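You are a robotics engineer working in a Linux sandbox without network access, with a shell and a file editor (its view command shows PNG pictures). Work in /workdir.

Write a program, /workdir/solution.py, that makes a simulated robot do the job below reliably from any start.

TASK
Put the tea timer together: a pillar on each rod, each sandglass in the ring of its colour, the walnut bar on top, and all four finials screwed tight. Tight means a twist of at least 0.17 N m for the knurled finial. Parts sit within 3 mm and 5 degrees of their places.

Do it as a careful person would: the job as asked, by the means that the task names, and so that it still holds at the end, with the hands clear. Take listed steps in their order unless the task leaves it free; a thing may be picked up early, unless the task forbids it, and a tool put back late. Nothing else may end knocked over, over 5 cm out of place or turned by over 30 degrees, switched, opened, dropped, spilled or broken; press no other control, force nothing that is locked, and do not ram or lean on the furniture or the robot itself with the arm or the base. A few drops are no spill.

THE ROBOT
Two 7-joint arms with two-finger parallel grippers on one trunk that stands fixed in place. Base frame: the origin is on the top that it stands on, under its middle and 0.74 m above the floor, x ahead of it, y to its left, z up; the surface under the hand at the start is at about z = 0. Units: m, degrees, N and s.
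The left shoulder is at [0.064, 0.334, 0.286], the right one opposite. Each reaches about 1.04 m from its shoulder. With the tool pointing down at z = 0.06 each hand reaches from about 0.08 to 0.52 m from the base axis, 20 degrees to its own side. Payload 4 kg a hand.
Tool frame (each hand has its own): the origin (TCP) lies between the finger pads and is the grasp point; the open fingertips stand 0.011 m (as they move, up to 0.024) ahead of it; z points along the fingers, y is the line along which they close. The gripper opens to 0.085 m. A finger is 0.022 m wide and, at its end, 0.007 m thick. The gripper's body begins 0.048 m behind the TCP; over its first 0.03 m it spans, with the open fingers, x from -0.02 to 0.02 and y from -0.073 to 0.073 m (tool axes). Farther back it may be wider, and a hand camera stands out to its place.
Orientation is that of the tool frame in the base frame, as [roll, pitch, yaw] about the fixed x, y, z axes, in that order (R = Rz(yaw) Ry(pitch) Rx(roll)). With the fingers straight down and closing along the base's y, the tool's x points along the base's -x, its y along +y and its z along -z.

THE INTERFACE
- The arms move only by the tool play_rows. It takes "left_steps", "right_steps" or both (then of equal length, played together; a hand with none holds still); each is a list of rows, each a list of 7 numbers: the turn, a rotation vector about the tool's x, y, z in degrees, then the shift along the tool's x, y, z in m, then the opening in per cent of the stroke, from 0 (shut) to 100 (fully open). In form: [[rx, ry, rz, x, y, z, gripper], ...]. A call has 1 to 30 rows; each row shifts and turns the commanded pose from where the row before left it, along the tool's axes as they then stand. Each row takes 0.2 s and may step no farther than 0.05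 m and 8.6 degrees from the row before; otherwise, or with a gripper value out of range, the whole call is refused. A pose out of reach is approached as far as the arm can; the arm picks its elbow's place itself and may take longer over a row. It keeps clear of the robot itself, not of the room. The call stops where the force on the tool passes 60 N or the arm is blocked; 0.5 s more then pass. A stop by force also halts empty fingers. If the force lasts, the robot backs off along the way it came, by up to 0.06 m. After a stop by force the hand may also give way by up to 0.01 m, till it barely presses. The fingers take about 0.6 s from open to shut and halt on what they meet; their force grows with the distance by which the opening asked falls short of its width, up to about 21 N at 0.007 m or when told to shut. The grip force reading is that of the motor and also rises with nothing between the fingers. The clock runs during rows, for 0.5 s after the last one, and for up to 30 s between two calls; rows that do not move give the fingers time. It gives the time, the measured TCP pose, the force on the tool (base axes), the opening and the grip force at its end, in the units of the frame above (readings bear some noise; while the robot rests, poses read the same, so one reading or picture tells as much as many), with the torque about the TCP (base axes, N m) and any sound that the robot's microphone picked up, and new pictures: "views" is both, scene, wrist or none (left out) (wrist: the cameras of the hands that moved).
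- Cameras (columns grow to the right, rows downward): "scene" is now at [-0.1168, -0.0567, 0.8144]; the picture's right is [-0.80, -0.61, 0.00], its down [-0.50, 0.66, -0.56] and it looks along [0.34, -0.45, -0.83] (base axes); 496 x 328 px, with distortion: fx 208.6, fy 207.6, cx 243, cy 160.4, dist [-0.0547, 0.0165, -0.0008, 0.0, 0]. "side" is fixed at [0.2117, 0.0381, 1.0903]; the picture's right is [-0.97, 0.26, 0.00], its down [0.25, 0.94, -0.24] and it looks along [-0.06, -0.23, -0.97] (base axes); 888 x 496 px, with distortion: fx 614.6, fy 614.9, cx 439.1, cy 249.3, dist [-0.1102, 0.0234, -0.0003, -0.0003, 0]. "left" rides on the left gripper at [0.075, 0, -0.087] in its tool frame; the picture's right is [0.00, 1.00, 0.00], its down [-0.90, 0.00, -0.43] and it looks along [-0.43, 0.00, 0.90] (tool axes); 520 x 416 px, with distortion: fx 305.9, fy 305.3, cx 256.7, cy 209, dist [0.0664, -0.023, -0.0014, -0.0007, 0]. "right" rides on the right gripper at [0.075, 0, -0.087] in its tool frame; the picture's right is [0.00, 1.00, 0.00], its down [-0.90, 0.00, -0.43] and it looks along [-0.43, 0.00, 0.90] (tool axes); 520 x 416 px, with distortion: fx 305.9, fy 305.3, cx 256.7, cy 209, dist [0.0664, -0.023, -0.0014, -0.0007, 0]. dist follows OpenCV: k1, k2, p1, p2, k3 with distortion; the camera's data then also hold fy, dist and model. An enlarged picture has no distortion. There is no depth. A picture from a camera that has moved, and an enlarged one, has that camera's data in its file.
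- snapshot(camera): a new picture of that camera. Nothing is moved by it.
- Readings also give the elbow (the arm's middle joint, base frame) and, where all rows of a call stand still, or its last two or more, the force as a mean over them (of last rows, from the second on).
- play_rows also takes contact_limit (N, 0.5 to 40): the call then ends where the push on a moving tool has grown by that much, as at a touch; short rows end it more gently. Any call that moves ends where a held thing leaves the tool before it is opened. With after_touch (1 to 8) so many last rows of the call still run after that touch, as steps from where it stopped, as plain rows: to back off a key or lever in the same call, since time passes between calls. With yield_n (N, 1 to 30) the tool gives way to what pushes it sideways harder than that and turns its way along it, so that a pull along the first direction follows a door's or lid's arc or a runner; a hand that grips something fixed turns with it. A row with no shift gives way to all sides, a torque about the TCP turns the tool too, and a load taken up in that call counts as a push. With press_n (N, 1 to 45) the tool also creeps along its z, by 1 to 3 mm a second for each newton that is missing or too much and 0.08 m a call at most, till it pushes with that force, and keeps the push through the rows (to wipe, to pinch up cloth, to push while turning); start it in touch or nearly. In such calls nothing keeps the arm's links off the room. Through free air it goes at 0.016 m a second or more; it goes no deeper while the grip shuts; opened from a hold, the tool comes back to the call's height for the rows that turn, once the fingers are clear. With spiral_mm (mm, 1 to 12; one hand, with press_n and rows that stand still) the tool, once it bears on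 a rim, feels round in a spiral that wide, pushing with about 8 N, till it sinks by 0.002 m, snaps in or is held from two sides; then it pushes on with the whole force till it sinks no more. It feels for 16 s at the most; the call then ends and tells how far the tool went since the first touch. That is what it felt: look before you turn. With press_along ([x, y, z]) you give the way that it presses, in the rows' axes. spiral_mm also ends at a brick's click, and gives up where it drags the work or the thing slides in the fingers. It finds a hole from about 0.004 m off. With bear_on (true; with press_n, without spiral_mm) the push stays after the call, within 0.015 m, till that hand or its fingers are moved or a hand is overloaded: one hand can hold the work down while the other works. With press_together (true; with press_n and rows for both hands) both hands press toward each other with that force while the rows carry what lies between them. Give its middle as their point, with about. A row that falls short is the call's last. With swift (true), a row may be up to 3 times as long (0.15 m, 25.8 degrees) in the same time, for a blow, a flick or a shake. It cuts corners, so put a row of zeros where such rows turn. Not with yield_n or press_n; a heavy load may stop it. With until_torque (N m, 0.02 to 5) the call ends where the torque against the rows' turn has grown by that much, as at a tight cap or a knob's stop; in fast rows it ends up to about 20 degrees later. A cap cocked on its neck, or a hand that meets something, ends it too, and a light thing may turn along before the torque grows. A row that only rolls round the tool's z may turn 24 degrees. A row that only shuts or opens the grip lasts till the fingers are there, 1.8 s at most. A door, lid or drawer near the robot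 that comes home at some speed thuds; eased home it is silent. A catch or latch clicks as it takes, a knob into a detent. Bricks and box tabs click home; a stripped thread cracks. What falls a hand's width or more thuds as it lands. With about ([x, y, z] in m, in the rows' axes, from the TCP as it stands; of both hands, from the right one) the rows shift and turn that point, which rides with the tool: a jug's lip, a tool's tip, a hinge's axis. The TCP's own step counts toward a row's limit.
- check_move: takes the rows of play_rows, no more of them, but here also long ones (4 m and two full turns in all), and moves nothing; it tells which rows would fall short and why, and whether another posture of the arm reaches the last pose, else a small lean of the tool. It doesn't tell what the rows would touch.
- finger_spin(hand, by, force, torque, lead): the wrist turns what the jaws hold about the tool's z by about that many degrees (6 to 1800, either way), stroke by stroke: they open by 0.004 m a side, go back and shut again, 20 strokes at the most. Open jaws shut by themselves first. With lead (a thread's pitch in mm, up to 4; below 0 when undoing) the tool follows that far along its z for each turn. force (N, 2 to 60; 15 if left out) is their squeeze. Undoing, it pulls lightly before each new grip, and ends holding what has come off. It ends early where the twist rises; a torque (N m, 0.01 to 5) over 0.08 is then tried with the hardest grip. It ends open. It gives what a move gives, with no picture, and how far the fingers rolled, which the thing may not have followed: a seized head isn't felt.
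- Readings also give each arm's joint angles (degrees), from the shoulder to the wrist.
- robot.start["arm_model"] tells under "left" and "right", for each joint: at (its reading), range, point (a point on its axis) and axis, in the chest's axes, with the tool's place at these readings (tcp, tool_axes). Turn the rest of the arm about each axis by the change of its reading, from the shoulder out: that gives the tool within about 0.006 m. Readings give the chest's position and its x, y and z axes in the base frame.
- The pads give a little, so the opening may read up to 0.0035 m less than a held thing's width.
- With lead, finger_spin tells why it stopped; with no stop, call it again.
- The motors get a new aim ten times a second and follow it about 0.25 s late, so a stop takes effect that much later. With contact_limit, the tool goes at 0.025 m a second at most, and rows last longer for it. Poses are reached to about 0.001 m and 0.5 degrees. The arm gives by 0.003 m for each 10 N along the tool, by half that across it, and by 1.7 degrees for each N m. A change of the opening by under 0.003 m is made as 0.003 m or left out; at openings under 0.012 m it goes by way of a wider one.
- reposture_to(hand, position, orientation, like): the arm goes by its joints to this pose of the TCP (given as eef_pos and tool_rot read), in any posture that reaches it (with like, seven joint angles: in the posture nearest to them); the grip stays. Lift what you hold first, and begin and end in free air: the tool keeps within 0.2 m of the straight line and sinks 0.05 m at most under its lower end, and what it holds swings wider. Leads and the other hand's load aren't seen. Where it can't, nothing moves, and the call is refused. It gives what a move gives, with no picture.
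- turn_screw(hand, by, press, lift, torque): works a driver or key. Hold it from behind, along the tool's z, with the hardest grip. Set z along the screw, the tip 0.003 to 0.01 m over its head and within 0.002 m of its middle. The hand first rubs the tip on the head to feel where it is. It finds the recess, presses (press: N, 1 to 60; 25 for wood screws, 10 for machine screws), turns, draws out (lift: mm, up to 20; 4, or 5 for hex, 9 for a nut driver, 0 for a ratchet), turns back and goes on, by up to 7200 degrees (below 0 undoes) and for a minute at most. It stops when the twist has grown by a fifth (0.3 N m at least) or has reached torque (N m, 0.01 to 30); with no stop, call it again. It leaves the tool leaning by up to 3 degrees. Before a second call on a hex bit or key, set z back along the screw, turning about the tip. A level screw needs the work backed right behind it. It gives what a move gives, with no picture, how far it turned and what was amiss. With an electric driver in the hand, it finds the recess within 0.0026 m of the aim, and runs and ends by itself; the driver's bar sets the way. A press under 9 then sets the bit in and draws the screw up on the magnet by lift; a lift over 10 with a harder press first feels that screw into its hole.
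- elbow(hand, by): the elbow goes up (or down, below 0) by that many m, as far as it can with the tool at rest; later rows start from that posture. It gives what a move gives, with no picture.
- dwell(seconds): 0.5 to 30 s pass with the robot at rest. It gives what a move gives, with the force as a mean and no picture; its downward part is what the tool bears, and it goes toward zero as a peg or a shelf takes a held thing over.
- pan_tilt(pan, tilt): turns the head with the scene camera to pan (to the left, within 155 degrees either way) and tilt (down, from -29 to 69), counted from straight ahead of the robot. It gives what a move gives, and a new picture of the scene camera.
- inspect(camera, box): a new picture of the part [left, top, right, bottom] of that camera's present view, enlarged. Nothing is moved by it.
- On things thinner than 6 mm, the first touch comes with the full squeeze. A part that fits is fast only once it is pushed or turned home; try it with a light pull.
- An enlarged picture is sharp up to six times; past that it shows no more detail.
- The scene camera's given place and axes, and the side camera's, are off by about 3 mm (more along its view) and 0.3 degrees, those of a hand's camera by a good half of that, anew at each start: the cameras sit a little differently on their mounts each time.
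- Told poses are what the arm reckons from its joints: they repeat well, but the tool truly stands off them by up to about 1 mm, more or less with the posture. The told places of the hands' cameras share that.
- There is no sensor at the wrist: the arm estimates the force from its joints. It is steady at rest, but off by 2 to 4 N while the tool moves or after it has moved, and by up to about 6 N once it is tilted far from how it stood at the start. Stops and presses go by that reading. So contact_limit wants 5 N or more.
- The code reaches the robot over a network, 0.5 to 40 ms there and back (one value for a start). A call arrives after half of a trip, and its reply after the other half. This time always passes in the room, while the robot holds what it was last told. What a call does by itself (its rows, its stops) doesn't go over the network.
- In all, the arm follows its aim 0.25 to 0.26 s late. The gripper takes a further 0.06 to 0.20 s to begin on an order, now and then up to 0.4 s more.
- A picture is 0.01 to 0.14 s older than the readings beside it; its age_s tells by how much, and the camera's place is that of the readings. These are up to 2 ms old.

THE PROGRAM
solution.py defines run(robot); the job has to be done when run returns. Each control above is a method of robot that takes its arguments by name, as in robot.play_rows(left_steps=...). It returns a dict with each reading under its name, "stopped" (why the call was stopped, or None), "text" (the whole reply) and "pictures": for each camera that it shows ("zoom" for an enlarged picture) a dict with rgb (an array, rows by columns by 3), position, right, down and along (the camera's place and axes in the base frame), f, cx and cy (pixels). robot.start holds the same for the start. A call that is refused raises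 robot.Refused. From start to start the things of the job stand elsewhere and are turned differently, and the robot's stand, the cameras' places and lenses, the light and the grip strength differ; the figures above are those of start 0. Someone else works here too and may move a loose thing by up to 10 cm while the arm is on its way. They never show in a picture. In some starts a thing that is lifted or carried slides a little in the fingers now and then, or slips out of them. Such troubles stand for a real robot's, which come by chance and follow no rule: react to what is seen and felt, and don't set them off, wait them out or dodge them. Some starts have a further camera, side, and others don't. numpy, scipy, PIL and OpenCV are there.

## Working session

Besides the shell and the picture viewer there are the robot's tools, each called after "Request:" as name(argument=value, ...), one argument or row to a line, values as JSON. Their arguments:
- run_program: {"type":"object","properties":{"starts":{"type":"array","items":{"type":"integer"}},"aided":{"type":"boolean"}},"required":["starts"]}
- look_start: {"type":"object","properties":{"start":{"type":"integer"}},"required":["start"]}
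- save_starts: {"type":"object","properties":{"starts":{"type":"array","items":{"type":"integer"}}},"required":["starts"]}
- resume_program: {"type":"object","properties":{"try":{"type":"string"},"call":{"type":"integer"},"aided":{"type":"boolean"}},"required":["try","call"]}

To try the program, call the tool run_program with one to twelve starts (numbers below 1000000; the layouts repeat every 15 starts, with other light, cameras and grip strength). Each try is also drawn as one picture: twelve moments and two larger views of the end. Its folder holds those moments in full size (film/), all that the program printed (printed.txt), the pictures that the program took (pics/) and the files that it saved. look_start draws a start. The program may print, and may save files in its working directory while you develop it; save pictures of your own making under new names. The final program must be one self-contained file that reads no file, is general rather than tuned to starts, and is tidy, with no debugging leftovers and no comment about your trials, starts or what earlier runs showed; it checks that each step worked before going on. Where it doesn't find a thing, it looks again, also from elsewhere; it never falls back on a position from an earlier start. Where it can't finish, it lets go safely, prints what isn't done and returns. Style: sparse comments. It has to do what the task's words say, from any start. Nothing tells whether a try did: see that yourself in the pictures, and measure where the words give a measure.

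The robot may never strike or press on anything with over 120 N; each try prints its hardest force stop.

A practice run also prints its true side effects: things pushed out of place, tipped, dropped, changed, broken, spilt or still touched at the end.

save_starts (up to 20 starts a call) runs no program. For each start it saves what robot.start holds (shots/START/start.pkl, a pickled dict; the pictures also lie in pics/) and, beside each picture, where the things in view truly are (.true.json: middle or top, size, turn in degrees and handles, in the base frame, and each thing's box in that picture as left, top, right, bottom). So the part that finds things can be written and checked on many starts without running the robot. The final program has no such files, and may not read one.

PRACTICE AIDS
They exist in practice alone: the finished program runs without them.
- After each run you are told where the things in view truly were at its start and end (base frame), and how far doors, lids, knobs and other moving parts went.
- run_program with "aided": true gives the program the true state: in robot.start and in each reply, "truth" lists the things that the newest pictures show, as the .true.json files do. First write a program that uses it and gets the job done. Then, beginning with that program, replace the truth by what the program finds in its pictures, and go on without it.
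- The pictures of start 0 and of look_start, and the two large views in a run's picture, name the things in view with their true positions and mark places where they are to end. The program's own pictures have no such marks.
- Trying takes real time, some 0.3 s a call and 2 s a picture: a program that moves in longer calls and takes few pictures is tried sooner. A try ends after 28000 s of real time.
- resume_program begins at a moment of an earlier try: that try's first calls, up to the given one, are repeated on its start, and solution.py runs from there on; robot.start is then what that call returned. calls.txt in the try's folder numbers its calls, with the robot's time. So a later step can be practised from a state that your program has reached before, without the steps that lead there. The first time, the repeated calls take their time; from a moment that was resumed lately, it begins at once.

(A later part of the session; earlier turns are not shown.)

View /workdir/pics/a.png

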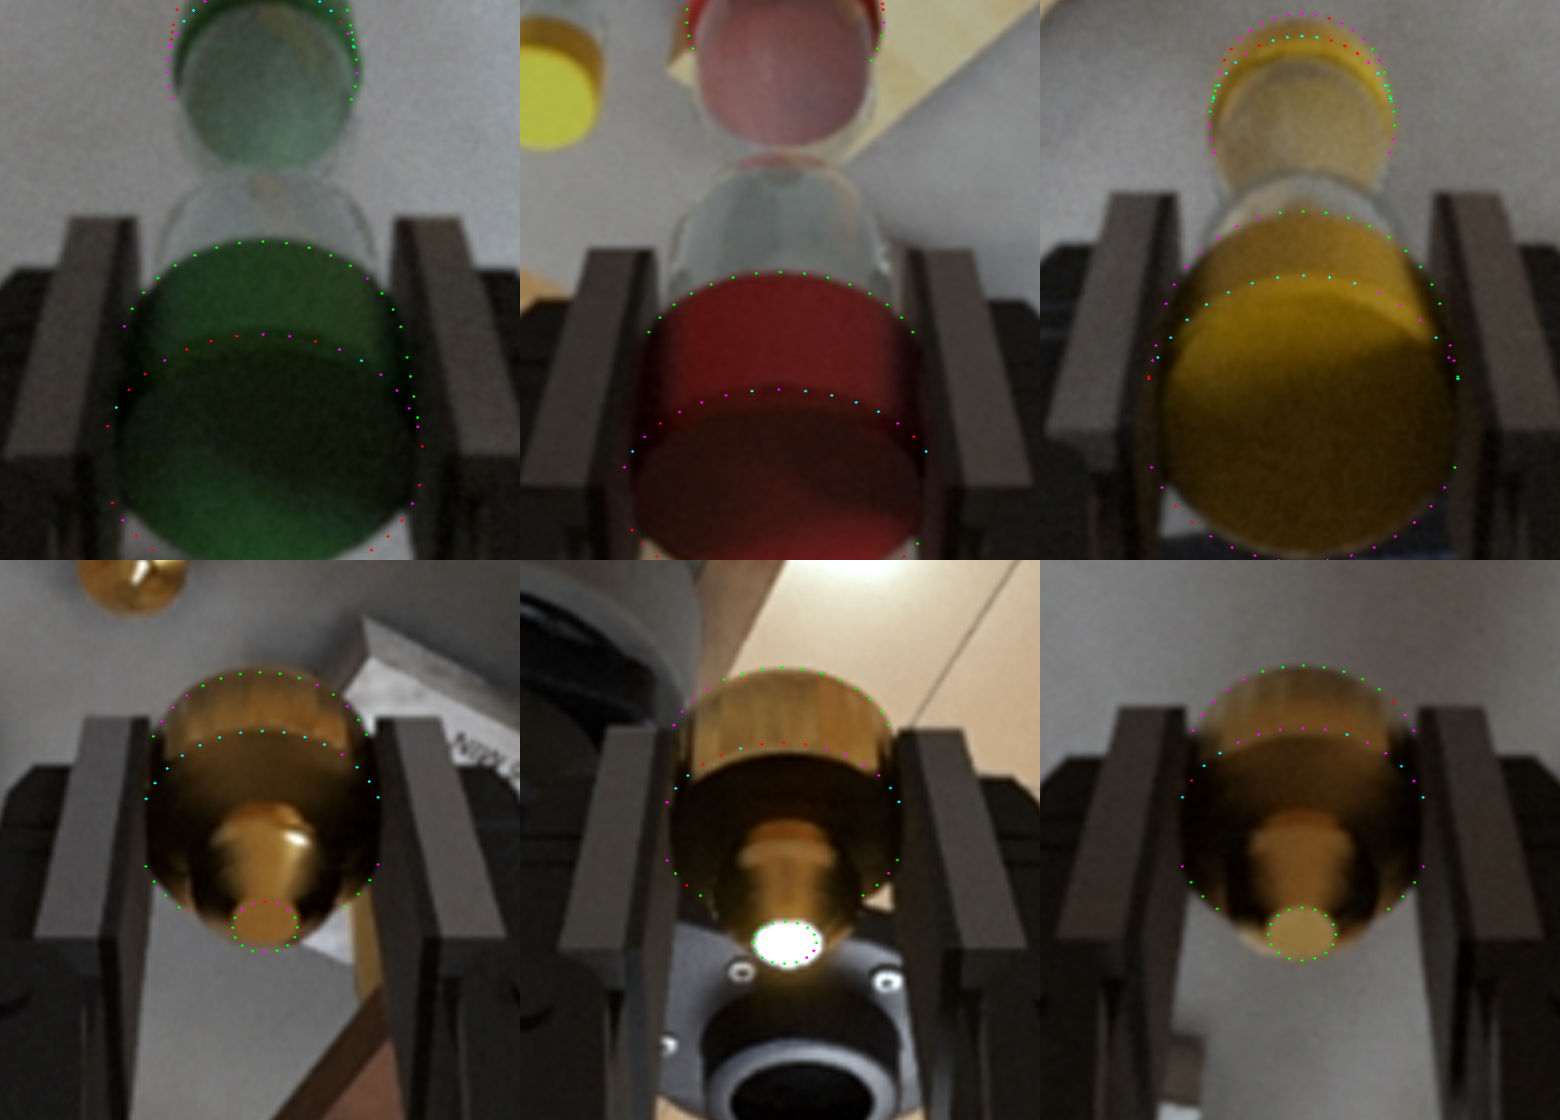

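```bash
cd /workdir && wc -l src/*.py && cat b.sh && cat src/a_base.py src/b_arm.py
```

```text
  134 src/a_base.py
  145 src/b_arm.py
  282 src/c_plan.py
  229 src/d_drive.py
  338 src/e_sight.py
  289 src/f_eyes.py
  327 src/g_job.py
 1744 total
#!/bin/bash
# b.sh [final|noside]
cd /workdir
if [ "$1" = final ]; then cat src/*.py > solution.py; else cat src/*.py tail.py > solution.py; fi
[ "$1" = noside ] && echo "NO_SIDE = True" >> solution.py
[ -n "$2" ] && cat $2 >> solution.py
python3 -m py_compile solution.py && wc -l solution.py
"""Assembles the tea timer: pillars, sandglasses, top bar and finials, by sight and touch."""
from contextlib import suppress
from dataclasses import dataclass, replace
from functools import cache
from itertools import combinations, islice

import cv2
import numpy as np
from scipy import ndimage
from scipy.optimize import linear_sum_assignment
from scipy.spatial import KDTree
from scipy.spatial.transform import Rotation

UP = np.array([0.0, 0.0, 1.0])

# The parts' measures in m. A part's frame lies in the middle of its foot, with z along its axis.
SLAB = (0.230, 0.080, 0.024)
RODS = (-0.090, -0.030, 0.030, 0.090)
ROD_TIP = 0.134
RINGS = {"green": -0.060, "yellow": 0.0, "red": 0.060}
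RING_RADIUS, RING_BORE, SEAT_DEPTH = 0.0204, 0.0153, 0.006
HOLDER = (0.240, 0.060, 0.032)
SOCKETS, SOCKET_FLOOR = (-0.087, -0.029, 0.029, 0.087), 0.012
BAR, BAR_HOLE, BAR_REST = (0.222, 0.044, 0.013), 0.00375, 0.014
WIDTH = {"pillar": 0.016, "glass": 0.028, "bar": BAR[1], "finial": 0.0254}
HEIGHT = {"pillar": 0.086, "glass": 0.095, "bar": BAR[2], "finial": 0.026}
CAP, DRUM, BORE = 0.014, 0.012, 0.0036
BAR_SEAT = SLAB[2] + HEIGHT["pillar"]
FINIAL_SEAT = BAR_SEAT + BAR[2]
THREAD_START, PITCH = 0.1285, 0.001

STROKE = 0.085
TORQUES = (0.22, 0.18, 0.12)
CARRY_LEVEL = 0.158


class Trouble(Exception):
    """A step did not work out."""


def unit(v):
    return v / np.maximum(np.linalg.norm(v, axis=-1, keepdims=True), 1e-12)


def wrap(angle, period=2 * np.pi):
    return (angle + period / 2) % period - period / 2


def ramp(value, low, high):
    return np.clip((value - low) / (high - low), 0, 1)


def turn(axis, angle):
    """Rotation matrices about x, y or z (0, 1, 2) for any array of angles."""
    angle = np.asarray(angle, float)
    i, j = (axis + 1) % 3, (axis + 2) % 3
    rot = np.zeros(angle.shape + (3, 3))
    rot[..., axis, axis] = 1
    rot[..., i, i] = rot[..., j, j] = np.cos(angle)
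    rot[..., j, i] = np.sin(angle)
    rot[..., i, j] = -np.sin(angle)
    return rot


def spokes(count):
    """Level directions all around, and the directions across them."""
    angles = np.linspace(0, 2 * np.pi, count, endpoint=False)
    return turn(2, angles)[:, :, 0], turn(2, angles)[:, :, 1]


def frame(origin=(0, 0, 0), rot=np.eye(3)):
    origin = np.asarray(origin, float)
    pose = np.zeros(np.broadcast_shapes(origin.shape[:-1], rot.shape[:-2]) + (4, 4))
    pose[..., :3, :3], pose[..., :3, 3], pose[..., 3, 3] = rot, origin, 1
    return pose


def inverse(pose):
    rot = np.swapaxes(pose[..., :3, :3], -1, -2)
    return frame(-(rot @ pose[..., :3, 3:])[..., 0], rot)


def apply(pose, points):
    return np.asarray(points, float) @ np.swapaxes(pose[..., :3, :3], -1, -2) + (
        pose[..., None, :3, 3] if np.ndim(points) > 1 else pose[..., :3, 3])


def shifted(pose, by):
    return frame(pose[..., :3, 3] + by, pose[..., :3, :3])


def nudge(step):
    """The pose change for a shift and a rotation vector."""
    return frame(step[:3], Rotation.from_rotvec(step[3:6]).as_matrix())


def heading(pose):
    return np.arctan2(pose[1, 0], pose[0, 0])


def tool_axes(yaw, lean=0.0):
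    """Fingers down, the camera's side toward yaw, and the wrist leaning that way by lean."""
    return turn(2, yaw) @ turn(1, lean) @ turn(0, np.pi)


def fingertips(gap):
    """How far the fingertips stand ahead of the TCP."""
    return -0.0327 + 0.0571 * np.sqrt(1 - (gap / 0.1142 - 0.085) ** 2)


@dataclass(eq=False)
class Thing:
    kind: str
    pose: np.ndarray
    colour: str = ""
    score: float = 0.0
    seen: float = 0.0
    support: "Thing | None" = None

    @property
    def at(self):
        return self.pose[:3, 3]

    @property
    def middle(self):
        return self.at + self.pose[:3, 2] * HEIGHT.get(self.kind, 0) / 2

    @property
    def upright(self):
        return self.pose[2, 2] > 0.9

    @property
    def name(self):
        return {"glass": self.colour + " sandglass", "bar": "walnut bar"}.get(self.kind, self.kind)


# ---------------------------------------------------------------- bodies and kinematics

def box(pose, size, foot=0.0):
    return inverse(pose @ frame((0, 0, foot + size[2] / 2))), np.array(size) / 2


def cylinder(pose, radius, height, foot=0.0):
    return inverse(pose @ frame((0, 0, foot + height / 2))), np.array([radius, height / 2])


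def solids_of(thing):
    pose = thing.pose
    if thing.kind == "base":
        return [box(pose, SLAB)] + [cylinder(pose @ frame((x, 0, 0)), 0.003, ROD_TIP) for x in RODS]
    if thing.kind == "holder":
        return [box(pose, HOLDER)]
    if thing.kind == "rest":
        return [box(pose @ frame((x, 0, 0)), (0.016, 0.08, BAR_REST)) for x in (-0.077, 0.077)] + [
            box(pose, (0.17, 0.016, BAR_REST))]
    if thing.kind == "bar":
        return [box(pose, BAR)]
    radius, height = WIDTH[thing.kind] / 2, HEIGHT[thing.kind]
    if thing.kind == "glass":
        return [cylinder(pose, radius, CAP, foot) for foot in (0, height - CAP)] + [cylinder(pose, 0.012, height)]
    if thing.kind == "finial":
        return [cylinder(pose, radius, DRUM), cylinder(pose, 0.0074, height - 0.002)]
    return [cylinder(pose, radius, height)]


def solid_distance(solid, points):
    into, half = solid
    local = points @ into[:3, :3].T + into[:3, 3]
    if len(half) == 2:
        local = np.stack([np.hypot(local[..., 0], local[..., 1]), local[..., 2]], -1)
    out = np.abs(local) - half
    return np.linalg.norm(np.maximum(out, 0), axis=-1) + np.minimum(out.max(-1), 0)


def balls_along(start, end, radius, count):
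    points = np.linspace(start, end, count, axis=-2)
    return np.concatenate([points, np.full(points.shape[:-1] + (1,), radius)], -1)


def moved_balls(pose, balls):
    points = apply(pose, balls[:, :3])
    return np.concatenate([points, np.broadcast_to(balls[:, 3:], points.shape[:-1] + (1,))], -1)


def ball_distance(balls, others):
    """The least gap between each set of balls and one other set."""
    a, b = balls[..., :3], others[:, :3]
    square = (a * a).sum(-1)[..., None] - 2 * a @ b.T + (b * b).sum(-1)
    return (np.sqrt(np.maximum(square, 0)) - others[:, 3] - balls[..., 3:]).min((-1, -2))


def hand_balls(gap):
    """The gripper, its camera and the wrist as balls (x, y, z, radius) in the tool frame."""
    tip, balls = fingertips(gap), []
    for side in (-1, 1):
        balls += [(x, side * (gap / 2 + 0.004), tip - z, 0.0045)
                  for x in (-0.007, 0.007) for z in (0.004, 0.012, 0.021)]
        balls += [(0, side * (gap / 2 + 0.012), tip - z, 0.013) for z in (0.034, 0.050)]
        balls += [(0, side * (0.042 + gap * 0.13), -0.066, 0.021), (0, side * 0.02, -0.068, 0.020),
                  (0, side * 0.025, -0.105, 0.038)]
    balls += [(0.078, 0, -0.097, 0.027), (0.05, 0, -0.125, 0.02), (0.045, 0, -0.172, 0.04),
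              (0, 0, -0.15, 0.044), (0, 0, -0.205, 0.042), (0, 0, -0.26, 0.042)]
    return np.array(balls)


def load_balls(kind):
    radius, height = WIDTH[kind] / 2, HEIGHT[kind]
    if kind == "bar":
        return np.concatenate([balls_along((-0.104, y, 0.0065), (0.104, y, 0.0065), 0.008, 13)
                               for y in (-0.015, 0.015)])
    return balls_along((0, 0, radius), (0, 0, height - radius), radius, 1 if kind == "finial" else 6)


TRUNK_SOLIDS = [cylinder(frame(), 0.052, 0.05), box(frame((-0.022, 0, 0)), (0.184, 0.058, 0.07), 0.035)]
MAST = np.concatenate([balls_along((0, 0, 0.10), (-0.15, 0, 0.73), 0.024, 24),
                       [(-0.16, 0, 0.82, 0.11)]])


class Arm:
    """Kinematics with the elbow upright over the line from the shoulder to the wrist."""

    def __init__(self, name, start):
        self.name = name
        model = start["arm_model"][name]
        points, axes = np.array(model["point"]), unit(np.array(model["axis"]))
        zero, stretched, directions = frame(), [], []
        for point, axis, angle in zip(points, axes, np.radians(model["at"])):
            stretched.append(apply(zero, point))
            directions.append(zero[:3, :3] @ axis)
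            rot = Rotation.from_rotvec(-angle * axis).as_matrix()
            zero = zero @ frame(point - rot @ point, rot)
        heights = [stretched[i][2] for i in (1, 3, 5)] + [apply(zero, model["tcp"])[2]]
        self.upper, self.fore, self.hand = np.diff(heights)
        self.shoulder = np.array(start["chest position"]) + [*stretched[0][:2], heights[0]]
        self.signs = np.sign([d[1 if i % 2 else 2] for i, d in enumerate(directions)])
        self.limits = np.sort(np.radians(model["range"]) * self.signs[:, None], axis=1)
        self.column = balls_along(self.shoulder * [1, 1, 0], self.shoulder, 0.051, 13)
        self.raised = balls_along(self.shoulder, self.shoulder + self.upper * UP, 0.054, 8)

    def joints(self, reading):
        return np.radians(reading[self.name + "_joint angles"]) * self.signs

    def solve(self, poses):
        """Joint angles for tool poses, and how far they stay from their limits."""
        wrist = poses[..., :3, 3] - self.hand * poses[..., :3, 2] - self.shoulder
        out = np.hypot(wrist[..., 0], wrist[..., 1])
        bend = (out ** 2 + wrist[..., 2] ** 2 - self.upper ** 2 - self.fore ** 2) / (2 * self.upper * self.fore)
        q = np.zeros(poses.shape[:-2] + (7,))
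        q[..., 0] = np.arctan2(wrist[..., 1], wrist[..., 0])
        q[..., 3] = np.arccos(np.clip(bend, -1, 1))
        q[..., 1] = np.arctan2(out, wrist[..., 2]) - np.arctan2(
            self.fore * np.sin(q[..., 3]), self.upper + self.fore * np.cos(q[..., 3]))
        rest = turn(1, -q[..., 1] - q[..., 3]) @ turn(2, -q[..., 0]) @ poses[..., :3, :3] @ turn(2, np.pi)
        q[..., 4] = wrap(np.arctan2(rest[..., 1, 2], rest[..., 0, 2]), np.pi)
        rest = turn(2, -q[..., 4]) @ rest
        q[..., 5] = np.arctan2(rest[..., 0, 2], rest[..., 2, 2])
        q[..., 6] = np.arctan2(rest[..., 1, 0], rest[..., 1, 1])
        return q, self.slack(q)

    def slack(self, q):
        room = np.minimum(q - self.limits[:, 0], self.limits[:, 1] - q)
        room[..., 6] -= np.radians(15)
        return np.minimum(room.min(-1), (q[..., 3] - np.radians(16)) / 2)

    def forward(self, q):
        """The elbow's and wrist's places and the tool's pose."""
        rot = turn(2, q[..., 0]) @ turn(1, q[..., 1])
        elbow = self.shoulder + self.upper * rot[..., 2]
        rot = rot @ turn(2, q[..., 2]) @ turn(1, q[..., 3])
        wrist = elbow + self.fore * rot[..., 2]
        rot = rot @ turn(2, q[..., 4]) @ turn(1, q[..., 5]) @ turn(2, q[..., 6] + np.pi)
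        return elbow, wrist, frame(wrist + self.hand * rot[..., 2], rot)

    def body(self, q, hand):
        """Balls of the upper arm, the forearm and the hand."""
        elbow, wrist, tool = self.forward(q)
        shoulder = np.broadcast_to(self.shoulder, elbow.shape)
        return (balls_along(shoulder, elbow, 0.054, 10), balls_along(elbow, wrist, 0.05, 8),
                moved_balls(tool, hand))
```

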